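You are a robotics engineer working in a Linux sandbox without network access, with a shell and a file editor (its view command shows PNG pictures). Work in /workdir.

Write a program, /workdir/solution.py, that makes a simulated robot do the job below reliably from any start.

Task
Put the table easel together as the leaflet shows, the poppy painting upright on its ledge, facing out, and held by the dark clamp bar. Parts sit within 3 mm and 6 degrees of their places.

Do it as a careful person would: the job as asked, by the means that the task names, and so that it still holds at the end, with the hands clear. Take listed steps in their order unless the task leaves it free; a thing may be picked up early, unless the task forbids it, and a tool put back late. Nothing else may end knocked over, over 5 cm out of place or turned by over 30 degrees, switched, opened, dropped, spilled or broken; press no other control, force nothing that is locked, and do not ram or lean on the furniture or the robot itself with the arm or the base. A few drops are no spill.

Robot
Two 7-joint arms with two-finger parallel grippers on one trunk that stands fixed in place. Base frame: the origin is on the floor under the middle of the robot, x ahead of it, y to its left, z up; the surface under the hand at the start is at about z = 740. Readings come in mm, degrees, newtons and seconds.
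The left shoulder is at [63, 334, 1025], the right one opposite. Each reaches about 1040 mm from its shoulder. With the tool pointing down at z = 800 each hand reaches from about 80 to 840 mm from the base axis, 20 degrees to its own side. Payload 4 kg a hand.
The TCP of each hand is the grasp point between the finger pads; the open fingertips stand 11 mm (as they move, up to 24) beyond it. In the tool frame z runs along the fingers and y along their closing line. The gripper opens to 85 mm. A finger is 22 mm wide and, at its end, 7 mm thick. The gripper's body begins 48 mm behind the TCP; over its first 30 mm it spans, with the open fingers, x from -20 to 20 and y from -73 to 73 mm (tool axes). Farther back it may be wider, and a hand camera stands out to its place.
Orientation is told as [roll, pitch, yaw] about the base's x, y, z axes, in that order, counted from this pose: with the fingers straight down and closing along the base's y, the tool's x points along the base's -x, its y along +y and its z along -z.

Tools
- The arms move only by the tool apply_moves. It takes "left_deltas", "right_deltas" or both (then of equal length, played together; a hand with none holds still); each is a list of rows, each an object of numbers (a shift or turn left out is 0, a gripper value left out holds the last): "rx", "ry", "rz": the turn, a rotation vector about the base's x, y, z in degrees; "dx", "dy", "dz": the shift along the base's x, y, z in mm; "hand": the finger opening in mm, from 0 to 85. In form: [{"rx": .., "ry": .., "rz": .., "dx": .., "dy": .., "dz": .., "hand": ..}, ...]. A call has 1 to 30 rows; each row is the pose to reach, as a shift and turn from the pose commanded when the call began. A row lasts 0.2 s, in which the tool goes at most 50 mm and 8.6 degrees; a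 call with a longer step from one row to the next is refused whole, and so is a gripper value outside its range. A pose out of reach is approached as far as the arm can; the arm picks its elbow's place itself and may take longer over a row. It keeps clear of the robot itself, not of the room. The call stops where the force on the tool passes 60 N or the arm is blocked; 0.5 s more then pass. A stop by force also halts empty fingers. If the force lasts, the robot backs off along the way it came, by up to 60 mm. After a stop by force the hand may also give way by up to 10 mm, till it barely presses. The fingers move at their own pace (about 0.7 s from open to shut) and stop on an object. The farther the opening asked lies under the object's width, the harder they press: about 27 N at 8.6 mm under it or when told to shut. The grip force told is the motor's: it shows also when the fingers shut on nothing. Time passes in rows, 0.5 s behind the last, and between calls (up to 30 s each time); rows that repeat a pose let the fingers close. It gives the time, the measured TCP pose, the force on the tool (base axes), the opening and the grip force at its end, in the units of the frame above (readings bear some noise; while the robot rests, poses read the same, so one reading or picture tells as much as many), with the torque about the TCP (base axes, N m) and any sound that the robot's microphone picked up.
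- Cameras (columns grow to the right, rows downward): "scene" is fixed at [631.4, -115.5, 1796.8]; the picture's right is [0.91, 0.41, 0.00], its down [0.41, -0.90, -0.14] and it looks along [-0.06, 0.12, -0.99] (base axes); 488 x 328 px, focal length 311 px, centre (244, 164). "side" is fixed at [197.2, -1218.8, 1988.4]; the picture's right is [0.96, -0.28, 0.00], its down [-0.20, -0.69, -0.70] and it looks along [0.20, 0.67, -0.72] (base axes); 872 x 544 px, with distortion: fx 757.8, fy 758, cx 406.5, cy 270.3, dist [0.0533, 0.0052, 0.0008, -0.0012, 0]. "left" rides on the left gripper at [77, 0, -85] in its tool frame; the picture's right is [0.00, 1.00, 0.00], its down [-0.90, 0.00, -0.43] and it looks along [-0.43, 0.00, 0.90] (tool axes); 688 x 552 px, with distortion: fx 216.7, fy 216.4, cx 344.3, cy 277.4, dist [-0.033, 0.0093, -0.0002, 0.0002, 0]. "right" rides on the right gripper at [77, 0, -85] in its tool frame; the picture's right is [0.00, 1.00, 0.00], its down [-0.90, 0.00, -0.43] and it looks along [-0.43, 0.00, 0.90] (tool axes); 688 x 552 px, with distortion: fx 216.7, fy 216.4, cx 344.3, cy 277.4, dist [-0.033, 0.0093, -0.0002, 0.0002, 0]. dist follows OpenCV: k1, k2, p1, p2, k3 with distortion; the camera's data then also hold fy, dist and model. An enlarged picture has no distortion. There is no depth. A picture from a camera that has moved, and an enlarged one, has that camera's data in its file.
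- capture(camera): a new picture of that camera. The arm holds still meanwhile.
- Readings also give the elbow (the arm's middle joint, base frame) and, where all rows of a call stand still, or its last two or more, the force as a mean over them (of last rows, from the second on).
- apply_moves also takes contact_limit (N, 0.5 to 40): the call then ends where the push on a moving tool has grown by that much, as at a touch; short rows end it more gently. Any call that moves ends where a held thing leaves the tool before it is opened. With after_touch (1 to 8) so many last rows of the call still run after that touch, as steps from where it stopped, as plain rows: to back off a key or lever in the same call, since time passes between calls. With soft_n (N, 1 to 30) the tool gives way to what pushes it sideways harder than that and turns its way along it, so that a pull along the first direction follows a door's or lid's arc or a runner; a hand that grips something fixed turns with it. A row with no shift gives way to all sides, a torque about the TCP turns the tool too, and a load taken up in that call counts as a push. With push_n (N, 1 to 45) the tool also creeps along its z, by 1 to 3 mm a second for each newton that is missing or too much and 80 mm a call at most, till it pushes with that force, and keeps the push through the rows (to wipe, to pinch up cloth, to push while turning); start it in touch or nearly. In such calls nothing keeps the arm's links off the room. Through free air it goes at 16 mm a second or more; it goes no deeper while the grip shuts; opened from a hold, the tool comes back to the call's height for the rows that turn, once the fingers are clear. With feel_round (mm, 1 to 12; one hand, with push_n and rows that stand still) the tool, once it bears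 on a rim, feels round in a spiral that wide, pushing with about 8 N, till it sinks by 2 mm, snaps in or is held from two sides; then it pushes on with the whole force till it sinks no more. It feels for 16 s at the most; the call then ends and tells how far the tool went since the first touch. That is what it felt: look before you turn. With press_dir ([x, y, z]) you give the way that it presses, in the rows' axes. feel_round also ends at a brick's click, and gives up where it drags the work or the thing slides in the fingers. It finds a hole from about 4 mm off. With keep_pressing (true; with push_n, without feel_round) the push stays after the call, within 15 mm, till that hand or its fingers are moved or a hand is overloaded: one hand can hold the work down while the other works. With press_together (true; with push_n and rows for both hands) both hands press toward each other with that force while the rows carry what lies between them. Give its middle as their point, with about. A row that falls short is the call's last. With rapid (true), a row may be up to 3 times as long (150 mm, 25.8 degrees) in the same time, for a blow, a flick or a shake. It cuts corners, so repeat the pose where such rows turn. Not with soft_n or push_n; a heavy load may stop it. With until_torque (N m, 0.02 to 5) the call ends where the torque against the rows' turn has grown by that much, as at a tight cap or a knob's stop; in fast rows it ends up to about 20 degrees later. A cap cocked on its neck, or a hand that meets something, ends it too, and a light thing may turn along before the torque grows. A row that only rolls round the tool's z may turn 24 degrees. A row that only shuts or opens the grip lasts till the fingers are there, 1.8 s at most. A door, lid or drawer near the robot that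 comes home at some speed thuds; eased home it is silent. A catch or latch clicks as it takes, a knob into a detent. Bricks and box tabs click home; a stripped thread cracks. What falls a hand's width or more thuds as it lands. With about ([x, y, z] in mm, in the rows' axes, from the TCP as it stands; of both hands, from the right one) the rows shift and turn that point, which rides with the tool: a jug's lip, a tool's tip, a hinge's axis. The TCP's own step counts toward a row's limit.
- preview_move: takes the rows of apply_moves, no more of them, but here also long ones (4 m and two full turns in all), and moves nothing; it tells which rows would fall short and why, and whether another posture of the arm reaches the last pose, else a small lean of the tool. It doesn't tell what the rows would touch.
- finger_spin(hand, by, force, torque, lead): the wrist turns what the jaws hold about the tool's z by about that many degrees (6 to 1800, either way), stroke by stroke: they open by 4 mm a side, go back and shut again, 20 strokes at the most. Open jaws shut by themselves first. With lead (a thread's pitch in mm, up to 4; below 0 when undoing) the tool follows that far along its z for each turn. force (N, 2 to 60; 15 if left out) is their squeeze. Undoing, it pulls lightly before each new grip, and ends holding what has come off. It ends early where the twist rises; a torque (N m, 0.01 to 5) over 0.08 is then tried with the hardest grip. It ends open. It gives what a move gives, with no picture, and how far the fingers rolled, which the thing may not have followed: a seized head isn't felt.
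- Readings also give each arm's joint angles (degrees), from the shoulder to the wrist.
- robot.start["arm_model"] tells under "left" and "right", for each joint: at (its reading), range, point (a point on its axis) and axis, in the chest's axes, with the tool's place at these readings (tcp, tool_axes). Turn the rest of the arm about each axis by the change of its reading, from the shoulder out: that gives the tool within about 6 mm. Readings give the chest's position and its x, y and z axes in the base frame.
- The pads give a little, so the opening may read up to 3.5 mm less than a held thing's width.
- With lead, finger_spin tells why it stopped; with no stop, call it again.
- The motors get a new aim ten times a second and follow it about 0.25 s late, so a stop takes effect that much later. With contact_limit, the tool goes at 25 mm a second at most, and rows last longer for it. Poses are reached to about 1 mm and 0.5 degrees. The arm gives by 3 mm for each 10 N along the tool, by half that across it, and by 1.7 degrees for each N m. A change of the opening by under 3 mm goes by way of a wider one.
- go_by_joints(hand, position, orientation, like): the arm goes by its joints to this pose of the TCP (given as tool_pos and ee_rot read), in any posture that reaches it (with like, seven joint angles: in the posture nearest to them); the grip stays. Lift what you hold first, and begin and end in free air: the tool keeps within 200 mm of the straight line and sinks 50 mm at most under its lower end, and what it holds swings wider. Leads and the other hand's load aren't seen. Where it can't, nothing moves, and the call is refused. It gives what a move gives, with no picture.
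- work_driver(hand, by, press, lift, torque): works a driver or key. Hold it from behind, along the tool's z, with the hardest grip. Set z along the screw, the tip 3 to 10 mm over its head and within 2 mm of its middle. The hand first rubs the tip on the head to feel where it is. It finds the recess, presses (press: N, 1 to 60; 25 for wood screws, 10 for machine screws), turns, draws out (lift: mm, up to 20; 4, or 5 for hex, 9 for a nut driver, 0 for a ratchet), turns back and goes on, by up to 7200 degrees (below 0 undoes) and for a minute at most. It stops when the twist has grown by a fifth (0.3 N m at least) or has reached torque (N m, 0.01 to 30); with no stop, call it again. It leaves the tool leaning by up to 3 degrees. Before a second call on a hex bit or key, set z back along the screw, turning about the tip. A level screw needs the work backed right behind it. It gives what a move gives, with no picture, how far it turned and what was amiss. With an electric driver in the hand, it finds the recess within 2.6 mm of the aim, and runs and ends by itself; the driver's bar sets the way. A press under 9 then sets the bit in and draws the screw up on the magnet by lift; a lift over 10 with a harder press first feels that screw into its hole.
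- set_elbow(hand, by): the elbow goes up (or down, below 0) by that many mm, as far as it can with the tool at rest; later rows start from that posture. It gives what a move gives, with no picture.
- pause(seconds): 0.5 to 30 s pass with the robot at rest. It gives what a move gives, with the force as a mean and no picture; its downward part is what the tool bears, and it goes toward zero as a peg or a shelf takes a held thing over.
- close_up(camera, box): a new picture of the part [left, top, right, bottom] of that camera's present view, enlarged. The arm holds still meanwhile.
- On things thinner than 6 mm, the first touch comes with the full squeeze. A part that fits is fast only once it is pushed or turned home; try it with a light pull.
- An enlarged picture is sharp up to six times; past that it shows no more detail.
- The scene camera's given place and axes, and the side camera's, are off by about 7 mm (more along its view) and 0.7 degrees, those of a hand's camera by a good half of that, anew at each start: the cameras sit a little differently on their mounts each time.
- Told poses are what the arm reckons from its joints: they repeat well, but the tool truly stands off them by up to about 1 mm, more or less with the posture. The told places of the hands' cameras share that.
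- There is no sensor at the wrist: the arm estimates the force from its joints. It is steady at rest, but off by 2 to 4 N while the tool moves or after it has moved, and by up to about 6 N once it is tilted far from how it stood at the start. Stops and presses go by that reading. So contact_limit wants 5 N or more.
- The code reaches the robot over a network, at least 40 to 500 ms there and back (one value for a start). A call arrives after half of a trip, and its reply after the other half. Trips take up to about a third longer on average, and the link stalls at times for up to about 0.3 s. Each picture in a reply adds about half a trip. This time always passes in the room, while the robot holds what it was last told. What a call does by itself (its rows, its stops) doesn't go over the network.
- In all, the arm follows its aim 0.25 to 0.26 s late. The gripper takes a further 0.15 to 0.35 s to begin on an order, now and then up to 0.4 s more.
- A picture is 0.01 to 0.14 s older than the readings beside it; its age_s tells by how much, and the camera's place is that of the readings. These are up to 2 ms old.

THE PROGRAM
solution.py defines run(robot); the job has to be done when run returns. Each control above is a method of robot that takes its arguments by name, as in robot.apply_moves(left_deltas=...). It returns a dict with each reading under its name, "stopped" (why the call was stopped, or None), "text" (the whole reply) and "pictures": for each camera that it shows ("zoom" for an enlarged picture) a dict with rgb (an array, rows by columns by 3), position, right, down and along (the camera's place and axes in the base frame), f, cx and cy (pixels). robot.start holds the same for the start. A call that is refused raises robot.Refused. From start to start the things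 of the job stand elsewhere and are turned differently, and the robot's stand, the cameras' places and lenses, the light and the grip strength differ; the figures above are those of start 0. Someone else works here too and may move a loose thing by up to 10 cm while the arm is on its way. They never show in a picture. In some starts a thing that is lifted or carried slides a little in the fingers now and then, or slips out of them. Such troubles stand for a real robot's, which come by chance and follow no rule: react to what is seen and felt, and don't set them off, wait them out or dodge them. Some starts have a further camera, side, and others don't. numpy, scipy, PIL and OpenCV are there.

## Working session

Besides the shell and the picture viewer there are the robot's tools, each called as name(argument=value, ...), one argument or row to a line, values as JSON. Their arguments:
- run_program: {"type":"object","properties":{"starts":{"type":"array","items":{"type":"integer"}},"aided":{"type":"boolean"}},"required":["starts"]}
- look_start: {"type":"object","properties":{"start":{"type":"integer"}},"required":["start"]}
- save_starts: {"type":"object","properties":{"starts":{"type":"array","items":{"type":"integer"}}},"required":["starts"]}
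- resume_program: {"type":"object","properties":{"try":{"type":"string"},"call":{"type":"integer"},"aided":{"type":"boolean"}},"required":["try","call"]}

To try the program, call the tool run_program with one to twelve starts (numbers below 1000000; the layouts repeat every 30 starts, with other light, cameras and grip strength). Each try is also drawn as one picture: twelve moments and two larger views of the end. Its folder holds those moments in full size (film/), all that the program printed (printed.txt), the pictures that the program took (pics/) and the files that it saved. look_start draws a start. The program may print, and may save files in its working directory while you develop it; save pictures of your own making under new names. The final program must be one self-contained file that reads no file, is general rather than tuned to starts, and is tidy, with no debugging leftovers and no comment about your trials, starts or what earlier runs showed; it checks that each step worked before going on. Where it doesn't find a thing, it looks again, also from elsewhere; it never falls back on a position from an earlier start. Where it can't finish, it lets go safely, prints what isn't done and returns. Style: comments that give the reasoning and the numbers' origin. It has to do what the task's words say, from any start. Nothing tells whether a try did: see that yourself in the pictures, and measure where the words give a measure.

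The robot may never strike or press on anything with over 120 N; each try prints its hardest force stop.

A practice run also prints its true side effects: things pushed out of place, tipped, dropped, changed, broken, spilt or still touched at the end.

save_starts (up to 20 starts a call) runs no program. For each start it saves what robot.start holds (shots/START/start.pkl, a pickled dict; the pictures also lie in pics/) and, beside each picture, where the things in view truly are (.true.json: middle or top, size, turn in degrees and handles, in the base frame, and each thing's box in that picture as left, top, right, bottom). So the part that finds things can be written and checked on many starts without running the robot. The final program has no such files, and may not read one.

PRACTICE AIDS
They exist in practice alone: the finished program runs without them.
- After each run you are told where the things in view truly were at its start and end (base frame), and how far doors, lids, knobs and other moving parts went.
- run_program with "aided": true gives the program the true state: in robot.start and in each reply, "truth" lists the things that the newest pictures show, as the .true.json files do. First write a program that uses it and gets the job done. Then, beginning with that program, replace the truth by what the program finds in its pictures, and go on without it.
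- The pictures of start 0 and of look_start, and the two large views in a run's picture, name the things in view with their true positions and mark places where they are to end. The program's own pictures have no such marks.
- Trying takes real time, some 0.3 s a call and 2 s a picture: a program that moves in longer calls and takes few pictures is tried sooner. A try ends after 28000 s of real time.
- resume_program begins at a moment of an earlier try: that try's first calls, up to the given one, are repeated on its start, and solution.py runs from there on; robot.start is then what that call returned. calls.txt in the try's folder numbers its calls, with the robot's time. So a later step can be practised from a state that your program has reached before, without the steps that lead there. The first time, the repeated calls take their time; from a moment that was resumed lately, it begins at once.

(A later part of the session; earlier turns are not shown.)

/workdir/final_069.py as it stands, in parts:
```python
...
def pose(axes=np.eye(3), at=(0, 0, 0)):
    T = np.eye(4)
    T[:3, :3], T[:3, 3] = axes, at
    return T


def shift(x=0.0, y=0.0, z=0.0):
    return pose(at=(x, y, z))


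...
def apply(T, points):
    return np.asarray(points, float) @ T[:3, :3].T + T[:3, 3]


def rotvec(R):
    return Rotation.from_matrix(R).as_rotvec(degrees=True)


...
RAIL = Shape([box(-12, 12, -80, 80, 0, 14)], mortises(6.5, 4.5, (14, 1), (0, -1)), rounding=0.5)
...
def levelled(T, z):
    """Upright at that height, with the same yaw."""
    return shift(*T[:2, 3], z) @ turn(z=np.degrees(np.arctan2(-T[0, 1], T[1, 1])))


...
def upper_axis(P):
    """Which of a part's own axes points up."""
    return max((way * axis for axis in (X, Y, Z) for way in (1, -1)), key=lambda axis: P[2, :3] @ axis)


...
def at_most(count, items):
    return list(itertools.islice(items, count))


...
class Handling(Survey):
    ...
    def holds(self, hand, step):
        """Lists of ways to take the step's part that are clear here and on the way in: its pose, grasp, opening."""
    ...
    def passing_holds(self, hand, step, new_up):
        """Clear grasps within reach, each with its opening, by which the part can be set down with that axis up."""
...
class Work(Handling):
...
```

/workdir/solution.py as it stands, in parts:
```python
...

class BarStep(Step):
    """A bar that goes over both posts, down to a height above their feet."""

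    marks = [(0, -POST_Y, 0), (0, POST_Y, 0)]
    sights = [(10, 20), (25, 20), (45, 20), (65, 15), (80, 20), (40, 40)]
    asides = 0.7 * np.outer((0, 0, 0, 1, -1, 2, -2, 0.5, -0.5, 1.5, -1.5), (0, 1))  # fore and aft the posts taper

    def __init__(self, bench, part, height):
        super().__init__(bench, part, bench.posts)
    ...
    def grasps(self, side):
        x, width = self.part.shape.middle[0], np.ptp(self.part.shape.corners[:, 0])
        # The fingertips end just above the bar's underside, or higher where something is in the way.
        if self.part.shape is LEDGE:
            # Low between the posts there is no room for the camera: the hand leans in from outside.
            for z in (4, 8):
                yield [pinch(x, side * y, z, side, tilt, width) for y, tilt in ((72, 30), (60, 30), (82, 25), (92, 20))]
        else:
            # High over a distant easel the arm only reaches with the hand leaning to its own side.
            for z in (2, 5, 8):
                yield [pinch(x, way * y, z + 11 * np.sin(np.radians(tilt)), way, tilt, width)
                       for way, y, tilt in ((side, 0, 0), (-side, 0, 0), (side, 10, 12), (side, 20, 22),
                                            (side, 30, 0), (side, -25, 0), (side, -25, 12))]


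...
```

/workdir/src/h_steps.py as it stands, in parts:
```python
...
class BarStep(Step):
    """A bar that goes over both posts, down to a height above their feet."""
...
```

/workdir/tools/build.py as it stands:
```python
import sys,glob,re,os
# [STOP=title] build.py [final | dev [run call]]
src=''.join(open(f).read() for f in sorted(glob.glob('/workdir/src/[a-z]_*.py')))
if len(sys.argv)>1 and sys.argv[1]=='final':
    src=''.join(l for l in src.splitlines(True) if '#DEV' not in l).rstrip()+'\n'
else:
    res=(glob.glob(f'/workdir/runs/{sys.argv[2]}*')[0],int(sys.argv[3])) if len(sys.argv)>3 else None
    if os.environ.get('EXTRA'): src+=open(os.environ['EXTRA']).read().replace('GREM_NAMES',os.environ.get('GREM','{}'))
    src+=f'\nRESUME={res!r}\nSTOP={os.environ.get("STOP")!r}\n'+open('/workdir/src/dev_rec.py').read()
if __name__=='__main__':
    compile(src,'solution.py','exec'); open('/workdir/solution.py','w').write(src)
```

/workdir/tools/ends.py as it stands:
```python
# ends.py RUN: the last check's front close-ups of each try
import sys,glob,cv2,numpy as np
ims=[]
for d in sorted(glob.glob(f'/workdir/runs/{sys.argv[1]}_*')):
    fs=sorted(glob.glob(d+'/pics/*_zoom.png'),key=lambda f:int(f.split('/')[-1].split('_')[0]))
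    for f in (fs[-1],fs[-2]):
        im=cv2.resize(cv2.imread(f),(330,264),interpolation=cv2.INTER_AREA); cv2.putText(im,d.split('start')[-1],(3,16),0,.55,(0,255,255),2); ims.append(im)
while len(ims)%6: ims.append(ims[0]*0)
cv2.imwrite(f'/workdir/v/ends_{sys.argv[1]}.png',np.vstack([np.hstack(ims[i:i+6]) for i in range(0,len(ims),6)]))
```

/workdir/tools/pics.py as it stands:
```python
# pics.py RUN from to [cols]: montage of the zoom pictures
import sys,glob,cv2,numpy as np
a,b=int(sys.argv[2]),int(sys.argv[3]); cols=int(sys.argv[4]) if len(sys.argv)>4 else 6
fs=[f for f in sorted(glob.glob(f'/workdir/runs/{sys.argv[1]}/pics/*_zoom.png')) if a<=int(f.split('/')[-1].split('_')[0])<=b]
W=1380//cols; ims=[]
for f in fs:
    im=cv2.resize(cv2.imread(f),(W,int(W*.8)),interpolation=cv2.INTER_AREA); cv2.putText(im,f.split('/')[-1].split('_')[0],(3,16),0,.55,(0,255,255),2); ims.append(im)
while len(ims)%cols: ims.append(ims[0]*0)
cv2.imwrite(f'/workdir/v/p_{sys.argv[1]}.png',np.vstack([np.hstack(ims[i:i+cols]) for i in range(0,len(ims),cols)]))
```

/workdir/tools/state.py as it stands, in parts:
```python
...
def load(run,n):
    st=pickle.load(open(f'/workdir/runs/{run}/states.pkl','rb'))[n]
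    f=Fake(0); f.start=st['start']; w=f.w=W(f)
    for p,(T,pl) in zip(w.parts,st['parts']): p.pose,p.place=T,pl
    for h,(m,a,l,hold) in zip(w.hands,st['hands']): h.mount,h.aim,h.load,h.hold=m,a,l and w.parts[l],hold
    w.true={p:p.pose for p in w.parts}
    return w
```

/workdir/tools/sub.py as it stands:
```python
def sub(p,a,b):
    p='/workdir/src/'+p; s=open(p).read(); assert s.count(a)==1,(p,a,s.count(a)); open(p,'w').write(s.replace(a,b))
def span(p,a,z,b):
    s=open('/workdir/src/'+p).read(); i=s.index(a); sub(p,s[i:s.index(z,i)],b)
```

run_program(
  starts=[286,285,293,296,297,301,305,309,312,318,329,337],
)

```text
start 286: the program ran to its end; ended at 957 s after 434 calls; force stops 0; side effects: none; picture: runs/069_start286/film.png
truly, at the start (base frame, mm): easel post middle [320.0, 319.0, 763.0], turned 81.0 degrees; easel peg middle [315.0, 116.0, 755.0], turned -164.0 degrees; easel post middle [320.0, -189.0, 763.0], turned 98.0 degrees; easel peg middle [315.0, 14.0, 755.0], turned -164.0 degrees; easel ledge middle [392.0, 320.0, 770.0], turned -90.0 degrees; poppy painting middle [465.0, -175.0, 808.0], turned -90.0 degrees; dark clamp bar middle [560.0, 355.0, 760.0], turned 166.0 degrees; easel top rail middle [512.0, -183.0, 755.0], turned -98.0 degrees; easel base middle [425.0, 65.0, 767.0], turned -90.0 degrees; table easel drawing board middle [420.0, 65.0, 751.0], turned -90.0 degrees; table easel leaflet middle [743.0, 73.0, 873.0], turned -89.0 degrees
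truly, at the end (base frame, mm): easel post middle [424.0, 125.0, 881.0], turned 90.0 degrees; easel peg middle [425.0, 134.0, 813.0], turned 167.0 degrees; easel post middle [424.0, 5.0, 881.0], turned 90.0 degrees; easel peg middle [425.0, -4.0, 813.0], turned 13.0 degrees; easel ledge middle [409.0, 65.0, 834.0], turned -90.0 degrees; poppy painting middle [398.0, 66.0, 893.0], turned -90.0 degrees; dark clamp bar middle [416.0, 65.0, 960.0], turned -90.0 degrees; easel top rail middle [422.0, 65.0, 999.0], turned 90.0 degrees
The left peg: it slipped out of the fingers.
The left peg: it had to be set down otherwise first.
The easel is together and has been checked.

start 285: the program ran to its end; ended at 689 s after 389 calls; force stops 0; side effects: none; picture: runs/069_start285/film.png
truly, at the start (base frame, mm): easel post middle [320.0, 219.0, 763.0], turned 95.0 degrees; easel peg middle [315.0, 16.0, 755.0], turned -164.0 degrees; easel post middle [320.0, -289.0, 763.0], turned 86.0 degrees; easel peg middle [315.0, -86.0, 755.0], turned -164.0 degrees; easel ledge middle [378.0, 262.0, 770.0], turned -93.0 degrees; poppy painting middle [465.0, -275.0, 808.0], turned -90.0 degrees; dark clamp bar middle [472.0, 239.0, 763.0], turned 89.0 degrees; easel top rail middle [380.0, -285.0, 763.0], turned -90.0 degrees; easel base middle [425.0, -35.0, 767.0], turned -90.0 degrees; table easel drawing board middle [420.0, -35.0, 751.0], turned -90.0 degrees; table easel leaflet middle [688.0, -150.0, 873.0], turned -89.0 degrees
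truly, at the end (base frame, mm): easel post middle [423.0, 25.0, 881.0], turned 90.0 degrees; easel peg middle [424.0, 34.0, 813.0], turned 167.0 degrees; easel post middle [423.0, -95.0, 881.0], turned 90.0 degrees; easel peg middle [424.0, -103.0, 813.0], turned 14.0 degrees; easel ledge middle [408.0, -35.0, 834.0], turned -90.0 degrees; poppy painting middle [397.0, -35.0, 893.0], turned -90.0 degrees; dark clamp bar middle [416.0, -36.0, 960.0], turned -90.0 degrees; easel top rail middle [421.0, -36.0, 999.0], turned 90.0 degrees; table easel leaflet middle [688.0, -150.0, 873.0], turned -89.0 degrees
The left post: it had to be set down otherwise first.
The easel is together and has been checked.

start 293: the program ran to its end; ended at 762 s after 366 calls; force stops 0; side effects: none; picture: runs/069_start293/film.png
truly, at the start (base frame, mm): easel post middle [420.0, 369.0, 763.0], turned 86.0 degrees; easel peg middle [415.0, 166.0, 755.0], turned -164.0 degrees; easel post middle [420.0, -139.0, 763.0], turned 94.0 degrees; easel peg middle [415.0, 64.0, 755.0], turned -164.0 degrees; easel ledge middle [492.0, 370.0, 770.0], turned -90.0 degrees; poppy painting middle [565.0, -125.0, 808.0], turned -90.0 degrees; dark clamp bar middle [638.0, 450.0, 763.0], turned 133.0 degrees; easel top rail middle [352.0, -151.0, 747.0], turned 87.0 degrees; easel base middle [525.0, 115.0, 767.0], turned -90.0 degrees; table easel drawing board middle [520.0, 115.0, 751.0], turned -90.0 degrees
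truly, at the end (base frame, mm): easel post middle [524.0, 175.0, 881.0], turned 90.0 degrees; easel peg middle [525.0, 184.0, 813.0], turned 167.0 degrees; easel post middle [524.0, 55.0, 881.0], turned 90.0 degrees; easel peg middle [525.0, 46.0, 813.0], turned 14.0 degrees; easel ledge middle [509.0, 115.0, 833.0], turned -90.0 degrees; poppy painting middle [498.0, 115.0, 893.0], turned -90.0 degrees; dark clamp bar middle [517.0, 114.0, 960.0], turned -90.0 degrees; easel top rail middle [522.0, 114.0, 999.0], turned 90.0 degrees; easel base middle [525.0, 115.0, 767.0], turned -90.0 degrees
The top rail: there is no way to take it.
The easel is together and has been checked.

start 296: the program ran to its end; ended at 752 s after 407 calls; force stops 0; side effects: none; picture: runs/069_start296/film.png
truly, at the start (base frame, mm): easel post middle [470.0, 319.0, 763.0], turned 85.0 degrees; easel peg middle [465.0, 116.0, 755.0], turned -164.0 degrees; easel post middle [470.0, -189.0, 763.0], turned 94.0 degrees; easel peg middle [465.0, 14.0, 755.0], turned -164.0 degrees; easel ledge middle [551.0, 354.0, 770.0], turned 90.0 degrees; poppy painting middle [615.0, -175.0, 808.0], turned -90.0 degrees; dark clamp bar middle [638.0, 292.0, 763.0], turned 92.0 degrees; easel top rail middle [696.0, -224.0, 755.0], turned 48.0 degrees; easel base middle [575.0, 65.0, 767.0], turned -90.0 degrees; table easel drawing board middle [570.0, 65.0, 751.0], turned -90.0 degrees
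truly, at the end (base frame, mm): easel post middle [574.0, 125.0, 881.0], turned 90.0 degrees; easel peg middle [575.0, 134.0, 813.0], turned 166.0 degrees; easel post middle [574.0, 5.0, 881.0], turned 90.0 degrees; easel peg middle [575.0, -4.0, 813.0], turned 13.0 degrees; easel ledge middle [559.0, 65.0, 834.0], turned -90.0 degrees; poppy painting middle [548.0, 64.0, 893.0], turned -90.0 degrees; dark clamp bar middle [567.0, 65.0, 960.0], turned -90.0 degrees; easel top rail middle [572.0, 65.0, 999.0], turned -90.0 degrees
The ledge: it had to be set down otherwise first.
The ledge: it had to be set down otherwise first.
The easel is together and has been checked.

start 297: the program ran to its end; ended at 647 s after 369 calls; force stops 0; side effects: none; picture: runs/069_start297/film.png
truly, at the start (base frame, mm): easel post middle [470.0, 219.0, 763.0], turned 87.0 degrees; easel peg middle [465.0, 16.0, 755.0], turned -164.0 degrees; easel post middle [470.0, -289.0, 763.0], turned 92.0 degrees; easel peg middle [465.0, -86.0, 755.0], turned -164.0 degrees; easel ledge middle [542.0, 220.0, 770.0], turned -90.0 degrees; poppy painting middle [615.0, -275.0, 808.0], turned -90.0 degrees; dark clamp bar middle [685.0, 255.0, 759.0], turned -168.0 degrees; easel top rail middle [532.0, -381.0, 760.0], turned -90.0 degrees; easel base middle [575.0, -35.0, 767.0], turned -90.0 degrees; table easel drawing board middle [570.0, -35.0, 751.0], turned -90.0 degrees
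truly, at the end (base frame, mm): easel post middle [573.0, 26.0, 881.0], turned 91.0 degrees; easel peg middle [574.0, 35.0, 813.0], turned 168.0 degrees; easel post middle [574.0, -95.0, 881.0], turned 91.0 degrees; easel peg middle [576.0, -103.0, 813.0], turned 15.0 degrees; easel ledge middle [559.0, -35.0, 833.0], turned -89.0 degrees; poppy painting middle [548.0, -35.0, 893.0], turned -89.0 degrees; dark clamp bar middle [566.0, -35.0, 960.0], turned -89.0 degrees; easel top rail middle [572.0, -35.0, 999.0], turned -90.0 degrees
The easel is together and has been checked.

start 301: the program ran to its end; ended at 603 s after 357 calls; force stops 0; side effects: none; picture: runs/069_start301/film.png
truly, at the start (base frame, mm): easel post middle [420.0, 269.0, 763.0], turned 83.0 degrees; easel peg middle [415.0, 66.0, 755.0], turned -164.0 degrees; easel post middle [420.0, -239.0, 763.0], turned 96.0 degrees; easel peg middle [415.0, -36.0, 755.0], turned -164.0 degrees; easel ledge middle [492.0, 270.0, 770.0], turned -90.0 degrees; poppy painting middle [565.0, -225.0, 808.0], turned -90.0 degrees; dark clamp bar middle [623.0, 284.0, 763.0], turned -81.0 degrees; easel top rail middle [665.0, -75.0, 755.0], turned 87.0 degrees; easel base middle [525.0, 15.0, 767.0], turned -90.0 degrees; table easel drawing board middle [520.0, 15.0, 751.0], turned -90.0 degrees
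truly, at the end (base frame, mm): easel post middle [524.0, 75.0, 881.0], turned 90.0 degrees; easel peg middle [525.0, 83.0, 813.0], turned 166.0 degrees; easel post middle [524.0, -45.0, 881.0], turned 90.0 degrees; easel peg middle [525.0, -53.0, 813.0], turned 11.0 degrees; easel ledge middle [509.0, 15.0, 834.0], turned -90.0 degrees; poppy painting middle [498.0, 15.0, 893.0], turned -90.0 degrees; dark clamp bar middle [517.0, 15.0, 960.0], turned -90.0 degrees; easel top rail middle [523.0, 16.0, 999.0], turned 90.0 degrees
The easel is together and has been checked.

start 305: the program ran to its end; ended at 717 s after 366 calls; force stops 0; side effects: none; picture: runs/069_start305/film.png
truly, at the start (base frame, mm): easel post middle [420.0, 219.0, 763.0], turned 91.0 degrees; easel peg middle [415.0, 16.0, 755.0], turned -164.0 degrees; easel post middle [420.0, -289.0, 763.0], turned 89.0 degrees; easel peg middle [415.0, -86.0, 755.0], turned -164.0 degrees; easel ledge middle [492.0, 220.0, 770.0], turned -90.0 degrees; poppy painting middle [565.0, -275.0, 808.0], turned -90.0 degrees; dark clamp bar middle [614.0, 216.0, 763.0], turned -66.0 degrees; easel top rail middle [363.0, -316.0, 752.0], turned 91.0 degrees; easel base middle [525.0, -35.0, 767.0], turned -90.0 degrees; table easel drawing board middle [520.0, -35.0, 751.0], turned -90.0 degrees; table easel leaflet middle [810.0, -93.0, 873.0], turned -85.0 degrees
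truly, at the end (base frame, mm): easel post middle [524.0, 27.0, 881.0], turned 90.0 degrees; easel peg middle [525.0, 36.0, 813.0], turned 167.0 degrees; easel post middle [524.0, -93.0, 881.0], turned 90.0 degrees; easel peg middle [525.0, -102.0, 813.0], turned 14.0 degrees; easel ledge middle [509.0, -33.0, 833.0], turned -90.0 degrees; poppy painting middle [498.0, -32.0, 893.0], turned -90.0 degrees; dark clamp bar middle [517.0, -34.0, 960.0], turned -90.0 degrees; easel top rail middle [522.0, -33.0, 999.0], turned 90.0 degrees
The easel is together and has been checked.

start 309: the program ran to its end; ended at 794 s after 390 calls; force stops 0; side effects: none; picture: runs/069_start309/film.png
truly, at the start (base frame, mm): easel post middle [420.0, 369.0, 763.0], turned 84.0 degrees; easel peg middle [415.0, 166.0, 755.0], turned -164.0 degrees; easel post middle [420.0, -139.0, 763.0], turned 95.0 degrees; easel peg middle [415.0, 64.0, 755.0], turned -164.0 degrees; easel ledge middle [492.0, 370.0, 770.0], turned -90.0 degrees; poppy painting middle [565.0, -125.0, 808.0], turned -90.0 degrees; dark clamp bar middle [657.0, 386.0, 759.0], turned 167.0 degrees; easel top rail middle [348.0, -92.0, 747.0], turned 92.0 degrees; easel base middle [525.0, 115.0, 767.0], turned -90.0 degrees; table easel drawing board middle [520.0, 115.0, 751.0], turned -90.0 degrees
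truly, at the end (base frame, mm): easel post middle [524.0, 174.0, 881.0], turned 90.0 degrees; easel peg middle [525.0, 184.0, 813.0], turned 167.0 degrees; easel post middle [523.0, 54.0, 881.0], turned 90.0 degrees; easel peg middle [525.0, 46.0, 813.0], turned 14.0 degrees; easel ledge middle [509.0, 115.0, 833.0], turned -90.0 degrees; poppy painting middle [498.0, 115.0, 893.0], turned -90.0 degrees; dark clamp bar middle [517.0, 114.0, 960.0], turned -90.0 degrees; easel top rail middle [522.0, 114.0, 999.0], turned -91.0 degrees; easel base middle [525.0, 115.0, 767.0], turned -90.0 degrees
The left post: it slipped out of the fingers.
The painting: it slipped out of the fingers.
The easel is together and has been checked.

start 312: the program ran to its end; ended at 667 s after 380 calls; force stops 0; side effects: none; picture: runs/069_start312/film.png
truly, at the start (base frame, mm): easel post middle [470.0, 319.0, 763.0], turned 87.0 degrees; easel peg middle [465.0, 116.0, 755.0], turned -164.0 degrees; easel post middle [470.0, -189.0, 763.0], turned 92.0 degrees; easel peg middle [465.0, 14.0, 755.0], turned -164.0 degrees; easel ledge middle [542.0, 320.0, 770.0], turned -90.0 degrees; poppy painting middle [615.0, -175.0, 808.0], turned -90.0 degrees; dark clamp bar middle [685.0, 355.0, 763.0], turned 95.0 degrees; easel top rail middle [537.0, -273.0, 761.0], turned 86.0 degrees; easel base middle [575.0, 65.0, 767.0], turned -90.0 degrees; table easel drawing board middle [570.0, 65.0, 751.0], turned -90.0 degrees
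truly, at the end (base frame, mm): easel post middle [575.0, 126.0, 881.0], turned 90.0 degrees; easel peg middle [576.0, 134.0, 813.0], turned 165.0 degrees; easel post middle [574.0, 6.0, 881.0], turned 90.0 degrees; easel peg middle [575.0, -3.0, 813.0], turned 11.0 degrees; easel ledge middle [559.0, 66.0, 834.0], turned -90.0 degrees; poppy painting middle [549.0, 66.0, 893.0], turned -90.0 degrees; dark clamp bar middle [567.0, 67.0, 960.0], turned -90.0 degrees; easel top rail middle [573.0, 67.0, 999.0], turned -91.0 degrees
The ledge: it slipped out of the fingers.
The easel is together and has been checked.

start 318: the program ran to its end; ended at 732 s after 372 calls; force stops 0; side effects: none; picture: runs/069_start318/film.png
truly, at the start (base frame, mm): easel post middle [370.0, 319.0, 763.0], turned 88.0 degrees; easel peg middle [365.0, 116.0, 755.0], turned -164.0 degrees; easel post middle [370.0, -189.0, 763.0], turned 92.0 degrees; easel peg middle [365.0, 14.0, 755.0], turned -164.0 degrees; easel ledge middle [442.0, 320.0, 770.0], turned -90.0 degrees; poppy painting middle [515.0, -175.0, 808.0], turned -90.0 degrees; dark clamp bar middle [564.0, 371.0, 763.0], turned 67.0 degrees; easel top rail middle [478.0, -157.0, 755.0], turned 93.0 degrees; easel base middle [475.0, 65.0, 767.0], turned -90.0 degrees; table easel drawing board middle [470.0, 65.0, 751.0], turned -90.0 degrees; table easel leaflet middle [784.0, 45.0, 873.0], turned -91.0 degrees
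truly, at the end (base frame, mm): easel post middle [474.0, 125.0, 881.0], turned 90.0 degrees; easel peg middle [475.0, 134.0, 813.0], turned 166.0 degrees; easel post middle [473.0, 5.0, 881.0], turned 90.0 degrees; easel peg middle [474.0, -4.0, 813.0], turned 13.0 degrees; easel ledge middle [458.0, 65.0, 834.0], turned -90.0 degrees; poppy painting middle [448.0, 65.0, 893.0], turned -90.0 degrees; dark clamp bar middle [466.0, 65.0, 960.0], turned -90.0 degrees; easel top rail middle [472.0, 65.0, 999.0], turned -91.0 degrees
The clamp bar: the fingers met something on their way.
The easel is together and has been checked.

start 329: the program ran to its end; ended at 712 s after 358 calls; force stops 0; side effects: none; picture: runs/069_start329/film.png
truly, at the start (base frame, mm): easel post middle [370.0, 269.0, 763.0], turned 85.0 degrees; easel peg middle [365.0, 66.0, 755.0], turned -164.0 degrees; easel post middle [370.0, -239.0, 763.0], turned 94.0 degrees; easel peg middle [365.0, -36.0, 755.0], turned -164.0 degrees; easel ledge middle [456.0, 337.0, 770.0], turned 88.0 degrees; poppy painting middle [515.0, -225.0, 808.0], turned -90.0 degrees; dark clamp bar middle [591.0, 232.0, 759.0], turned 95.0 degrees; easel top rail middle [430.0, -235.0, 763.0], turned -90.0 degrees; easel base middle [475.0, 15.0, 767.0], turned -90.0 degrees; table easel drawing board middle [470.0, 15.0, 751.0], turned -90.0 degrees
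truly, at the end (base frame, mm): easel post middle [473.0, 75.0, 881.0], turned 90.0 degrees; easel peg middle [475.0, 84.0, 813.0], turned 167.0 degrees; easel post middle [473.0, -45.0, 881.0], turned 90.0 degrees; easel peg middle [474.0, -54.0, 813.0], turned 13.0 degrees; easel ledge middle [458.0, 15.0, 834.0], turned -90.0 degrees; poppy painting middle [447.0, 15.0, 893.0], turned -90.0 degrees; dark clamp bar middle [466.0, 15.0, 960.0], turned -90.0 degrees; easel top rail middle [471.0, 15.0, 999.0], turned -90.0 degrees
The easel is together and has been checked.

start 337: the program ran to its end; ended at 628 s after 356 calls; force stops 0; side effects: none; picture: runs/069_start337/film.png
truly, at the start (base frame, mm): easel post middle [420.0, 369.0, 763.0], turned 87.0 degrees; easel peg middle [415.0, 166.0, 755.0], turned -164.0 degrees; easel post middle [420.0, -139.0, 763.0], turned 92.0 degrees; easel peg middle [415.0, 64.0, 755.0], turned -164.0 degrees; easel ledge middle [492.0, 370.0, 770.0], turned -90.0 degrees; poppy painting middle [565.0, -125.0, 808.0], turned -90.0 degrees; dark clamp bar middle [630.0, 394.0, 760.0], turned 65.0 degrees; easel top rail middle [507.0, -139.0, 760.0], turned -105.0 degrees; easel base middle [525.0, 115.0, 767.0], turned -90.0 degrees; table easel drawing board middle [520.0, 115.0, 751.0], turned -90.0 degrees
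truly, at the end (base frame, mm): easel post middle [524.0, 175.0, 881.0], turned 90.0 degrees; easel peg middle [526.0, 183.0, 813.0], turned 167.0 degrees; easel post middle [524.0, 55.0, 881.0], turned 90.0 degrees; easel peg middle [526.0, 46.0, 813.0], turned 13.0 degrees; easel ledge middle [509.0, 115.0, 834.0], turned -90.0 degrees; poppy painting middle [499.0, 116.0, 893.0], turned -90.0 degrees; dark clamp bar middle [517.0, 115.0, 960.0], turned -90.0 degrees; easel top rail middle [523.0, 115.0, 999.0], turned -90.0 degrees; easel base middle [526.0, 115.0, 767.0], turned -90.0 degrees
The easel is together and has been checked.
```

```bash
cd /workdir && OMP_NUM_THREADS=1 python3 tools/ends.py 069; cmp solution.py final_069.py && echo same; awk '{t=$2; if (t-p>25) print $0, t-p; p=t}' runs/069_start293/calls.txt; ls runs/069_start293/pics | grep zoom.png | tail -24 | tr '\n' ' '
```

```text
same
43 114.1 s preview_move 30.6
331_zoom.png 340_zoom.png 341_zoom.png 342_zoom.png 346_zoom.png 347_zoom.png 355_zoom.png 359_zoom.png 362_zoom.png 371_zoom.png 372_zoom.png 373_zoom.png 376_zoom.png 377_zoom.png 378_zoom.png 383_zoom.png 384_zoom.png 385_zoom.png 389_zoom.png 390_zoom.png 395_zoom.png 398_zoom.png 405_zoom.png 408_zoom.png 
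```

View /workdir/v/ends_069.png

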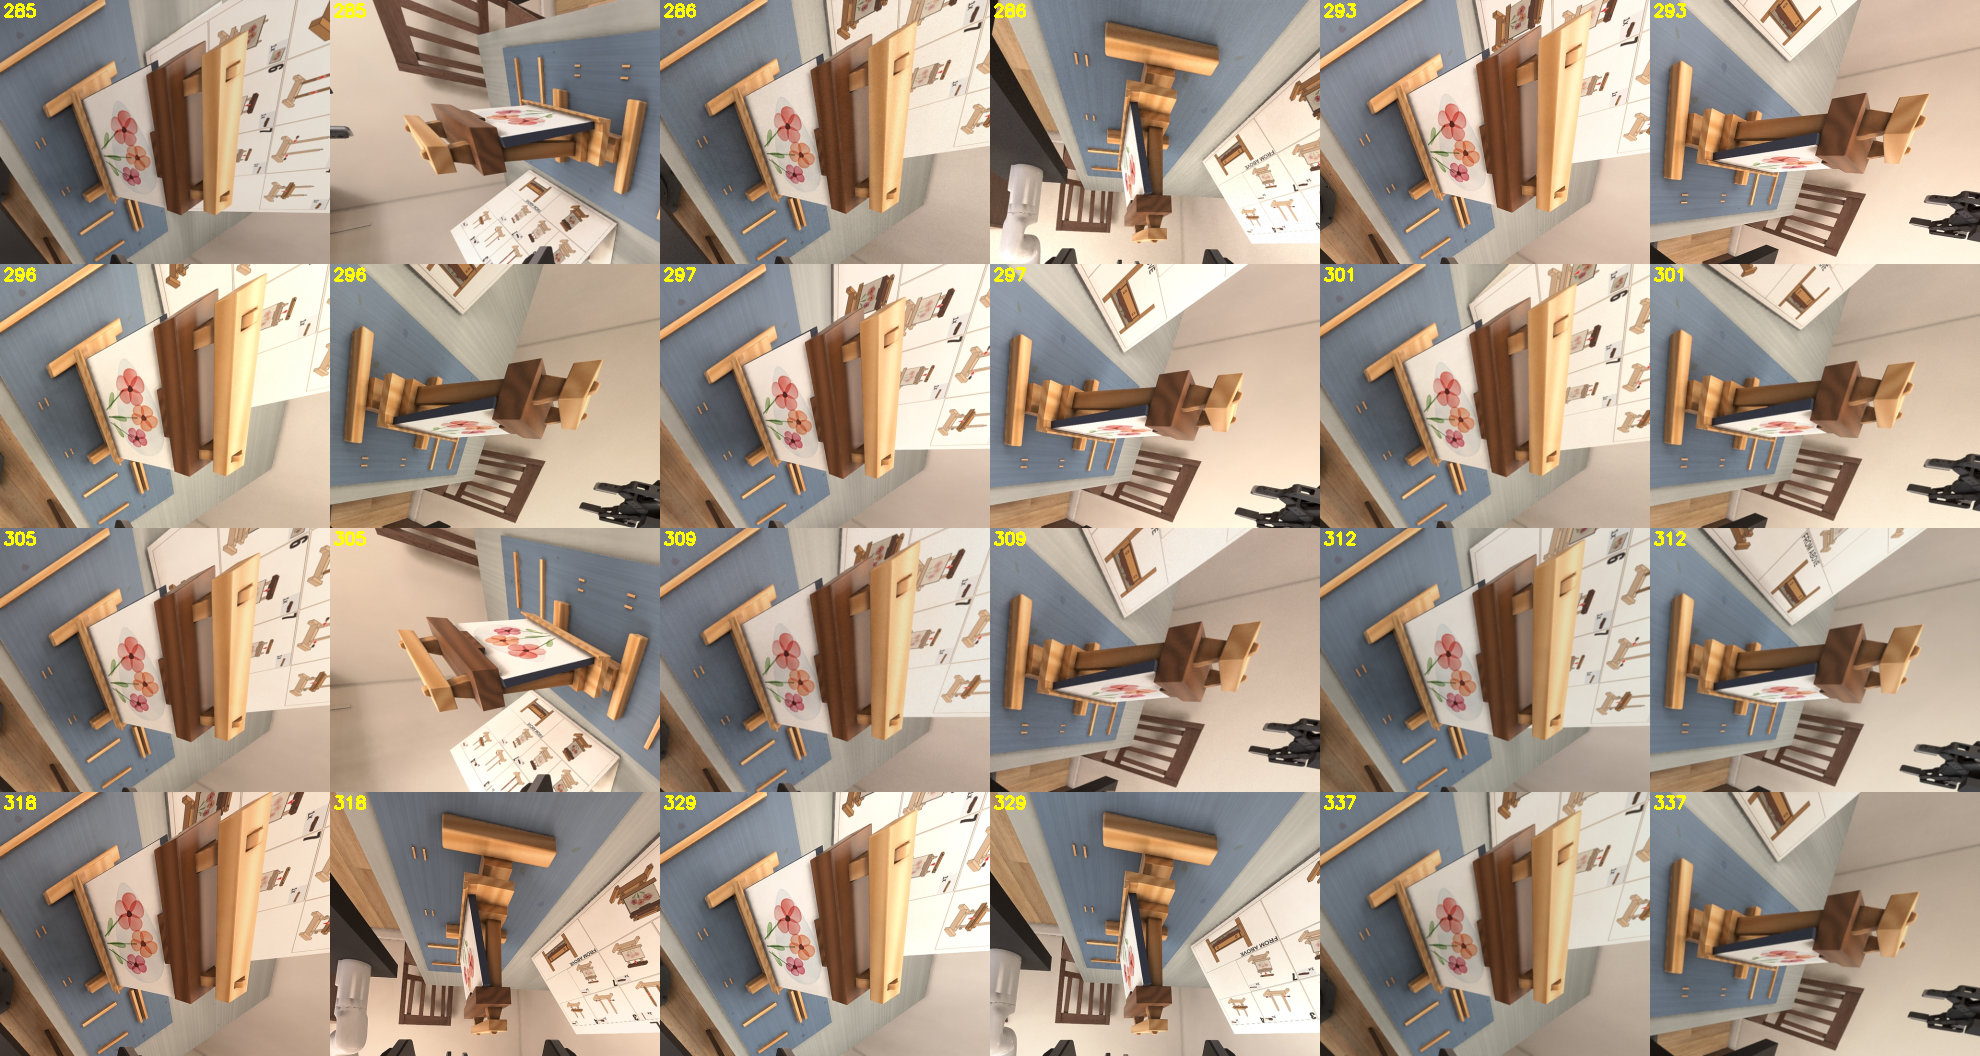

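```bash
cd /workdir && OMP_NUM_THREADS=1 python3 tools/pics.py 069_start318 305 345 6; OMP_NUM_THREADS=1 python3 tools/pics.py 069_start293 346 373 4; python3 - <<'EOF'
import cv2,numpy as np
a=cv2.imread('v/p_069_start318.png'); b=cv2.imread('v/p_069_start293.png')
cv2.imwrite('v/two.png',np.vstack([a,b]))
EOF
```

```text
(no output)
```

View /workdir/v/two.png

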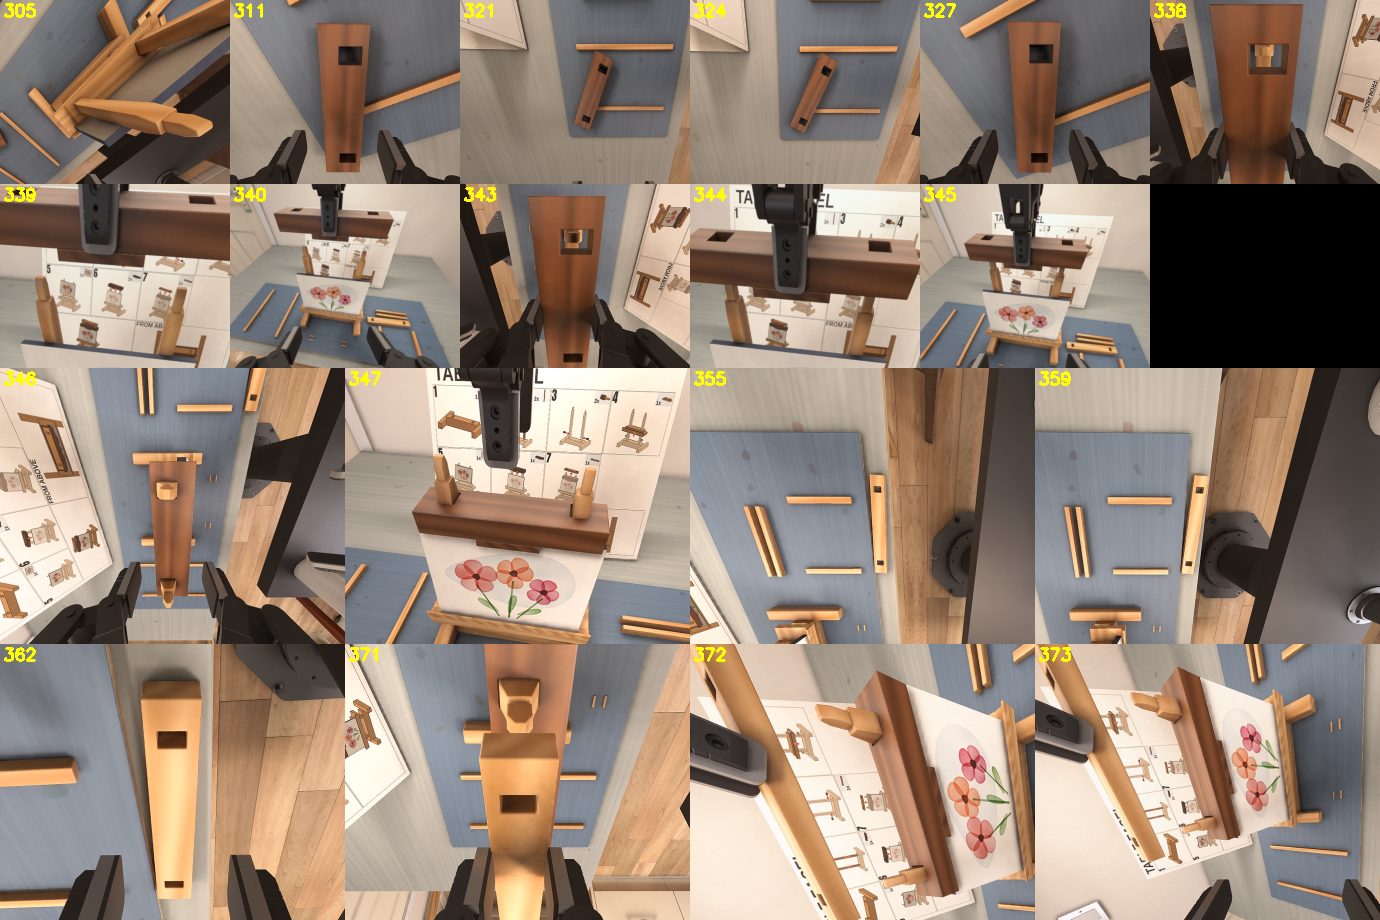

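```bash
cd /workdir && grep -n "CHECKPOINT\|top rail" runs/065_start500003/dev.txt | cut -c1-170 | tail -12; cat > /tmp/marg.py <<'EOF'
import pickle, sys, time
src=open(sys.argv[1]).read(); exec(src)
np.set_printoptions(precision=1, suppress=True, linewidth=200)
st=pickle.load(open('runs/065_start500003/states.pkl','rb')); s=st[sorted(st)[-2]]
class R: start=s['start']; Refused=KeyError
w=Work(R)
for p,(T,f) in zip(w.parts,s['parts']): p.pose,p.place=T,f
step=w.steps[-1]; P0=w.rail.pose.copy(); print(apply(P0,RAIL.middle), w.board.pose[:3,3], rotvec(P0[:3,:3]))
P0=levelled(P0,w.board.pose[2,3]-8)
h=w.hands[0]
for dz in (-1,0,1):
    row=[]
    for dx in (-2,0,1,2,3,4,6):
        w.rail.pose=shift(dx,0,dz)@P0
        hs=[len(x) for x in w.holds(h,step)]
        ph=len(at_most(2,w.passing_holds(h,step,upper_axis(w.rail.pose))))
        row.append((dx,hs,ph))
    print(dz,row)
EOF
OMP_NUM_THREADS=1 python3 /tmp/marg.py final_069.py
```

```text
441:CHECKPOINT 316 cpu 137
445:grasp top rail 5 10 2
446:pick top rail [ 351.68 -150.8   746.82] [  0.59  -0.27 176.73] (1.0, 220) err [-0.32  0.2  -0.18]
457:  moved [-0.01  0.35  0.05 -0.08  0.02 -0.02] top rail [ 522.3   117.01 1047.08] [0.46 0.22 0.61] (0.97, 350) err [0.3  1.01 0.08]
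459:FINGER ROOM top rail 5
464:  moved [ 0.05 -0.03  0.16 -0.04 -0.02  0.01] top rail [ 523.36  115.29 1023.79] [ 0.35  0.19 -0.46] (0.99, 589) err [ 0.36  0.29 -0.21]
474:  moved [ 0.01 -0.03  0.06 -0.03  0.01  0.01] top rail [522.65 115.58 999.18] [ 0.12 -0.18 -0.71] (0.99, 546) err [-0.35  0.58  0.18]
481:  moved [ 0.03  0.01 -0.07 -0.04  0.01  0.02] top rail [522.46 115.48 999.03] [ 0.13 -0.86 -0.41] (0.99, 410) err [-0.54  0.48  0.03]
482:INSPECT top rail 349 (array([-0.33,  0.09,  0.  , -0.11, -0.86,  0.07]), np.True_)
483:CHECKPOINT 349 cpu 145
499:  moved [-0.45 -0.86  0.44  0.1  -0.02  0.03] top rail [522.32 115.32 999.5 ] [-0.01 -0.88 -0.46] (0.94, 610) err [-0.68  0.32  0.5 ]
500:CHECK [('left post', np.True_, True, -0.0, 0.6), ('right post', np.True_, True, 0.2, 0.8), ('left peg', None, True, 0.7, 1.0), ('right peg', None, True, 0.1, 1.3), ('
[ 351.  -150.7  747.6] [518.5 115.3 747.7] [ 0.1  0.6 -3.4]
-1 [(-2, [], 2), (0, [], 2), (1, [], 0), (2, [], 0), (3, [], 0), (4, [], 0), (6, [], 0)]
0 [(-2, [], 2), (0, [], 2), (1, [], 0), (2, [], 0), (3, [], 0), (4, [], 0), (6, [], 0)]
1 [(-2, [], 2), (0, [], 2), (1, [], 0), (2, [], 0), (3, [], 0), (4, [], 0), (6, [], 0)]
```

```bash
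cd /workdir && sed -i "s/^h=w.hands\[0\]/h=w.hands[0]; h.readings['left_tool_pos']=[440,405,1090]/" /tmp/marg.py && OMP_NUM_THREADS=1 python3 /tmp/marg.py final_069.py
```

```text
[ 351.  -150.7  747.6] [518.5 115.3 747.7] [ 0.1  0.6 -3.4]
-1 [(-2, [1], 2), (0, [], 2), (1, [], 0), (2, [], 0), (3, [], 0), (4, [], 0), (6, [], 0)]
0 [(-2, [5], 2), (0, [3], 2), (1, [1], 0), (2, [1], 0), (3, [1], 0), (4, [1], 0), (6, [], 0)]
1 [(-2, [1, 5], 2), (0, [5], 2), (1, [5], 0), (2, [5], 0), (3, [5], 0), (4, [5], 0), (6, [5], 0)]
```

```bash
cd /workdir && python3 - <<'EOF'
exec(open('tools/sub.py').read())
import glob
def f(key): return [p for p in glob.glob('src/[a-z]_*.py') if key in open(p).read()][0][4:]
p=f('class BarStep')
sub(p,"for z in (2, 5, 8):\n","for z in (2, 5, 8, 10):  # the last clears the board's 8 mm rim when the bar lies beside it\n")
EOF
python3 tools/build.py final && python3 tools/lint.py; awk 'length>120' solution.py; diff solution.py final_069.py; cp solution.py final_070.py; OMP_NUM_THREADS=1 python3 /tmp/marg.py final_070.py
```

```text
undefined set()
unused attrs set()
1452c1452
<             for z in (2, 5, 8, 10):  # the last clears the board's 8 mm rim when the bar lies beside it
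---
>             for z in (2, 5, 8):
[ 351.  -150.7  747.6] [518.5 115.3 747.7] [ 0.1  0.6 -3.4]
-1 [(-2, [1, 5], 2), (0, [5], 2), (1, [5], 0), (2, [5], 0), (3, [5], 0), (4, [5], 0), (6, [5], 0)]
0 [(-2, [5, 5], 2), (0, [3, 5], 2), (1, [1, 5], 0), (2, [1, 5], 0), (3, [1, 5], 0), (4, [1, 5], 0), (6, [5], 0)]
1 [(-2, [1, 5, 5], 2), (0, [5, 5], 2), (1, [5, 5], 0), (2, [5, 5], 0), (3, [5, 5], 0), (4, [5, 5], 0), (6, [5, 5], 0)]
```

```bash
cd /workdir && cat > /tmp/extra2.py <<'EOF'

_g0 = BarStep.grasps
BarStep.grasps = lambda self, side: list(_g0(self, side))[-1:]
EOF
EXTRA=/tmp/extra2.py python3 tools/build.py dev 065_start500003 316
```

```text
(no output)
```

resume_program(
  try="065_start500003",
  call=316,
  aided=true,
)

```text
start 500003: the program ran to its end; ended at 651 s after 55 calls; force stops 0; side effects: none; picture: runs/070_start500003/film.png
truly, at the start (base frame, mm): easel post middle [420.0, 369.0, 763.0], turned 86.0 degrees; easel peg middle [415.0, 166.0, 755.0], turned -164.0 degrees; easel post middle [420.0, -139.0, 763.0], turned 94.0 degrees; easel peg middle [415.0, 64.0, 755.0], turned -164.0 degrees; easel ledge middle [492.0, 370.0, 770.0], turned -90.0 degrees; poppy painting middle [565.0, -125.0, 808.0], turned -90.0 degrees; dark clamp bar middle [638.0, 450.0, 763.0], turned 133.0 degrees; easel top rail middle [352.0, -151.0, 747.0], turned 87.0 degrees; easel base middle [525.0, 115.0, 767.0], turned -90.0 degrees; table easel drawing board middle [520.0, 115.0, 751.0], turned -90.0 degrees
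truly, at the end (base frame, mm): easel post middle [524.0, 175.0, 881.0], turned 90.0 degrees; easel peg middle [526.0, 184.0, 813.0], turned 167.0 degrees; easel post middle [524.0, 55.0, 881.0], turned 90.0 degrees; easel peg middle [525.0, 47.0, 813.0], turned 14.0 degrees; easel ledge middle [509.0, 116.0, 834.0], turned -90.0 degrees; poppy painting middle [498.0, 116.0, 893.0], turned -90.0 degrees; dark clamp bar middle [517.0, 115.0, 960.0], turned -90.0 degrees; easel top rail middle [523.0, 115.0, 999.0], turned 89.0 degrees; easel base middle [526.0, 116.0, 767.0], turned -90.0 degrees
The easel is together and has been checked.
cpu 17 real 72
```

```bash
cd /workdir && cp final_070.py solution.py; head -48 runs/070_start500003/dev.txt | cut -c1-170
```

```text
   #318 t=562.4 l apply [439.2, 405.2, 1087.0] [0.0, 0.0, -89.8] F [0.0, -0.4, -0.6] o 54.2 0.1 J [9, 10, 25, 88, -4, 82, -73] 
   #319 t=564.0 l apply [439.2, 405.2, 1087.0] [-0.1, 0.0, -89.8] F [0.2, -0.2, -0.6] o 85.0 0.0 J [9, 10, 25, 88, -4, 82, -73] 
posture change right 6.748068312368655 [ 16.39  11.49  34.55  87.55  -6.54  82.98 -71.57]
   #321 t=574.0 r apply [443.8, -403.9, 1088.1] [0.1, -0.3, 90.0] F [3.1, -0.1, -1.6] o 85.0 0.0 J [-23, 11, -15, 86, 2, 82, -81] 
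   #322 t=577.0 r go_by [443.2, -403.7, 1087.5] [0.0, 0.1, 90.0] F [-0.3, -0.4, -1.2] o 85.0 0.0 J [15, 11, 32, 87, -6, 82, -72] 
   #324 t=581.0 r apply [351.0, -178.4, 834.8] [0.6, -12.1, 86.5] F [-0.5, -0.5, -0.8] o 37.8 0.1 J [26, 21, 13, 130, -35, 29, -76] 
grasp top rail 5 10 8
pick top rail [ 351.76 -150.09  746.92] [ 0.12  0.51 -3.19] (1.0, 220) err [-0.24  0.91 -0.08]
   #326 t=582.5 r apply [351.7, -174.7, 819.4] [0.6, -12.1, 86.5] F [1.0, 0.3, -1.5] o 37.8 0.1 J [25, 24, 10, 131, -38, 26, -74] 
   #327 t=585.5 r apply [351.9, -165.4, 775.6] [0.6, -12.1, 86.5] F [1.8, -1.4, 0.1] o 37.8 0.2 J [20, 32, 2, 132, -49, 17, -64] {'contact_limit': 10}
   #328 t=587.3 r apply [351.9, -165.5, 775.7] [0.6, -12.1, 86.5] F [0.6, 0.3, 0.4] o 24.2 29.9 J [20, 32, 2, 132, -49, 17, -64] 
   #329 t=589.4 r apply [351.8, -165.5, 820.4] [0.5, -12.1, 86.5] F [1.4, 1.6, 0.1] o 24.2 30.0 J [28, 24, 12, 130, -39, 26, -74] 
   #331 t=595.5 r apply [523.9, 101.6, 1075.7] [0.1, -11.9, 90.1] F [0.6, -0.1, -2.1] o 24.2 30.1 J [44, 41, 17, 41, -21, 91, -123] 
   #333 t=600.0 l apply [344.0, 115.3, 1022.4] [31.9, -0.2, -114.8] F [2.7, 1.0, -0.8] o 85.0 0.0 J [25, -10, -17, 129, 12, 30, -117] 
  moved [-0.63  0.38 -0.02  0.13 -0.01  0.16] base [525.14 116.98 766.73] [ 0.13 -0.01  0.  ] (0.98, 289) err [-0.86  0.98 -0.27]
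  moved [-0.81  0.36  0.05  0.21 -0.38  0.71] post [524.27 176.52 880.8 ] [ 0.21 -0.38  0.55] (1.0, 78) err [ 0.27  0.52 -0.2 ]
  moved [-0.5   0.15  0.14  0.47 -0.6  -0.03] post [523.77  55.72 880.88] [ 0.47 -0.6  -0.19] (0.98, 78) err [-0.23  0.72 -0.12]
  moved [ 0.13  0.02  0.09 -0.09 -0.09  0.  ] top rail [ 523.82  116.62 1047.51] [-0.02 -0.97  0.38] (0.98, 357) err [-0.18  0.62  0.51]
  rel [ 0.86  1.16 48.68 -0.15 -0.96  0.81]
FINGER ROOM top rail 5
   #337 t=603.0 r apply [523.7, 100.1, 1051.5] [1.2, -12.4, 88.8] F [1.0, -0.5, -0.4] o 24.2 29.3 J [44, 41, 17, 46, -22, 87, -123] 
  moved [-0.03  0.   -0.01  0.04  0.    0.03] base [525.11 116.97 766.72] [ 0.17 -0.01  0.03] (0.99, 251) err [-0.89  0.97 -0.28]
  moved [-0.07 -0.02 -0.03  0.08 -0.42  0.21] post [524.1  176.52 880.83] [ 0.21 -0.43  0.22] (1.0, 78) err [ 0.1   0.52 -0.17]
  moved [-0.03 -0.13  0.39  0.26 -0.75  0.04] post [523.39  56.01 880.97] [ 0.39 -0.76  0.04] (1.0, 66) err [-0.61  1.01 -0.03]
  moved [ 0.04 -0.03  0.1  -0.04 -0.02  0.01] top rail [ 523.36  115.66 1023.07] [ 0.41  0.   -0.66] (0.99, 586) err [0.36 0.66 0.07]
  rel [ 0.77  0.03 24.18  0.24  0.01 -0.02]
   #341 t=605.9 r apply [522.8, 100.0, 1041.2] [1.2, -11.8, 88.8] F [-0.2, 1.5, -2.4] o 24.2 29.8 J [44, 41, 17, 47, -21, 86, -122] 
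  peck 0 [0. 0. 0.] [ 0.05 -0.35 -4.28 -0.35  0.02  0.03]
   #342 t=607.2 r apply [523.0, 100.1, 1027.8] [1.1, -11.9, 88.9] F [-0.6, 0.1, 0.3] o 24.2 30.1 J [44, 41, 16, 50, -21, 83, -122] {'contact_limit': 10}
   #343 t=608.6 r apply [523.3, 100.4, 1027.6] [0.6, -12.1, 89.0] F [-0.5, -0.1, 6.8] o 24.2 29.7 J [45, 41, 17, 51, -21, 82, -122] {'contact_limit': 8.0}
   #344 t=609.4 r apply [523.2, 99.8, 1027.8] [1.1, -12.0, 89.0] F [-0.5, 0.6, -1.2] o 24.2 29.5 J [44, 41, 16, 50, -21, 83, -122] 
  moved [-0.13 -0.    0.01  0.07  0.01  0.04] base [524.98 116.94 766.73] [0.24 0.   0.07] (0.99, 206) err [-1.02  0.94 -0.27]
  moved [-0.17 -0.07  0.14  0.21 -0.02  0.23] post [524.86 176.09 881.04] [ 0.38 -0.02  0.26] (0.89, 40) err [-0.14  1.09  0.04]
  moved [-0.13 -0.15  0.61  0.26 -0.63  0.2 ] post [523.57  55.89 881.14] [ 0.43 -0.64  0.23] (0.95, 40) err [-0.43  0.89  0.14]
  moved [ 0.03 -0.    0.   -0.05  0.02 -0.  ] top rail [522.8  115.23 999.28] [ 0.13 -0.22 -0.49] (0.99, 545) err [-0.2   0.23  0.28]
  rel [-0.76  0.04  0.2  -0.11 -0.23  0.69]
   #348 t=611.8 r apply [523.2, 99.8, 1027.8] [1.1, -12.0, 89.0] F [-1.0, 0.4, -2.4] o 33.9 0.0 J [44, 41, 16, 50, -21, 83, -122] 
   #350 t=614.0 r apply [524.1, 88.2, 1086.7] [1.1, -12.0, 89.0] F [1.9, -1.4, -1.5] o 33.9 0.0 J [42, 41, 17, 40, -21, 93, -123] 
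  moved [-0.04 -0.1   0.01  0.04 -0.01 -0.06] base [524.93 116.83 766.74] [ 0.28 -0.    0.01] (0.99, 283) err [-1.07  0.83 -0.26]
  moved [ 0.   -0.12  0.38  0.07 -0.36 -0.03] post [524.09 176.19 881.35] [ 0.31 -0.36  0.03] (0.95, 23) err [0.09 1.19 0.35]
  moved [-0.14 -0.21  0.41  0.19 -0.63  0.16] post [523.5   55.82 880.88] [ 0.43 -0.63  0.23] (0.95, 23) err [-0.5   0.82 -0.12]
  moved [-0.    0.01 -0.07 -0.05  0.01  0.03] top rail [522.41 115.3  999.1 ] [ 0.13 -1.01 -0.36] (0.98, 409) err [-0.59  0.3   0.1 ]
INSPECT top rail 352 (array([-0.31,  0.03, -0.01, -0.16, -1.  ,  0.16]), np.True_)
CHECKPOINT 352 cpu 11
   #354 t=618.2 l apply [439.4, 405.6, 1087.4] [0.0, 0.0, -134.9] F [1.3, -0.2, 0.2] o 85.0 0.1 J [14, 10, 32, 88, -5, 82, -27] 
   #356 t=624.4 r apply [508.1, -129.1, 950.9] [41.9, -0.3, -20.0] F [-1.1, -0.2, -1.7] o 33.9 0.0 J [22, 24, 28, 115, -70, 55, -147] 
   #359 t=630.7 r apply [320.0, 92.7, 1043.4] [-17.0, -0.4, 120.0] F [0.7, 1.1, -1.9] o 33.9 0.0 J [72, 16, 11, 90, 6, 59, -124] 
   #362 t=635.0 r apply [444.2, -404.3, 1088.1] [-0.1, 0.0, 135.2] F [-0.3, -0.8, -0.5] o 33.9 0.1 J [21, 12, 41, 87, -8, 83, -24] 
```

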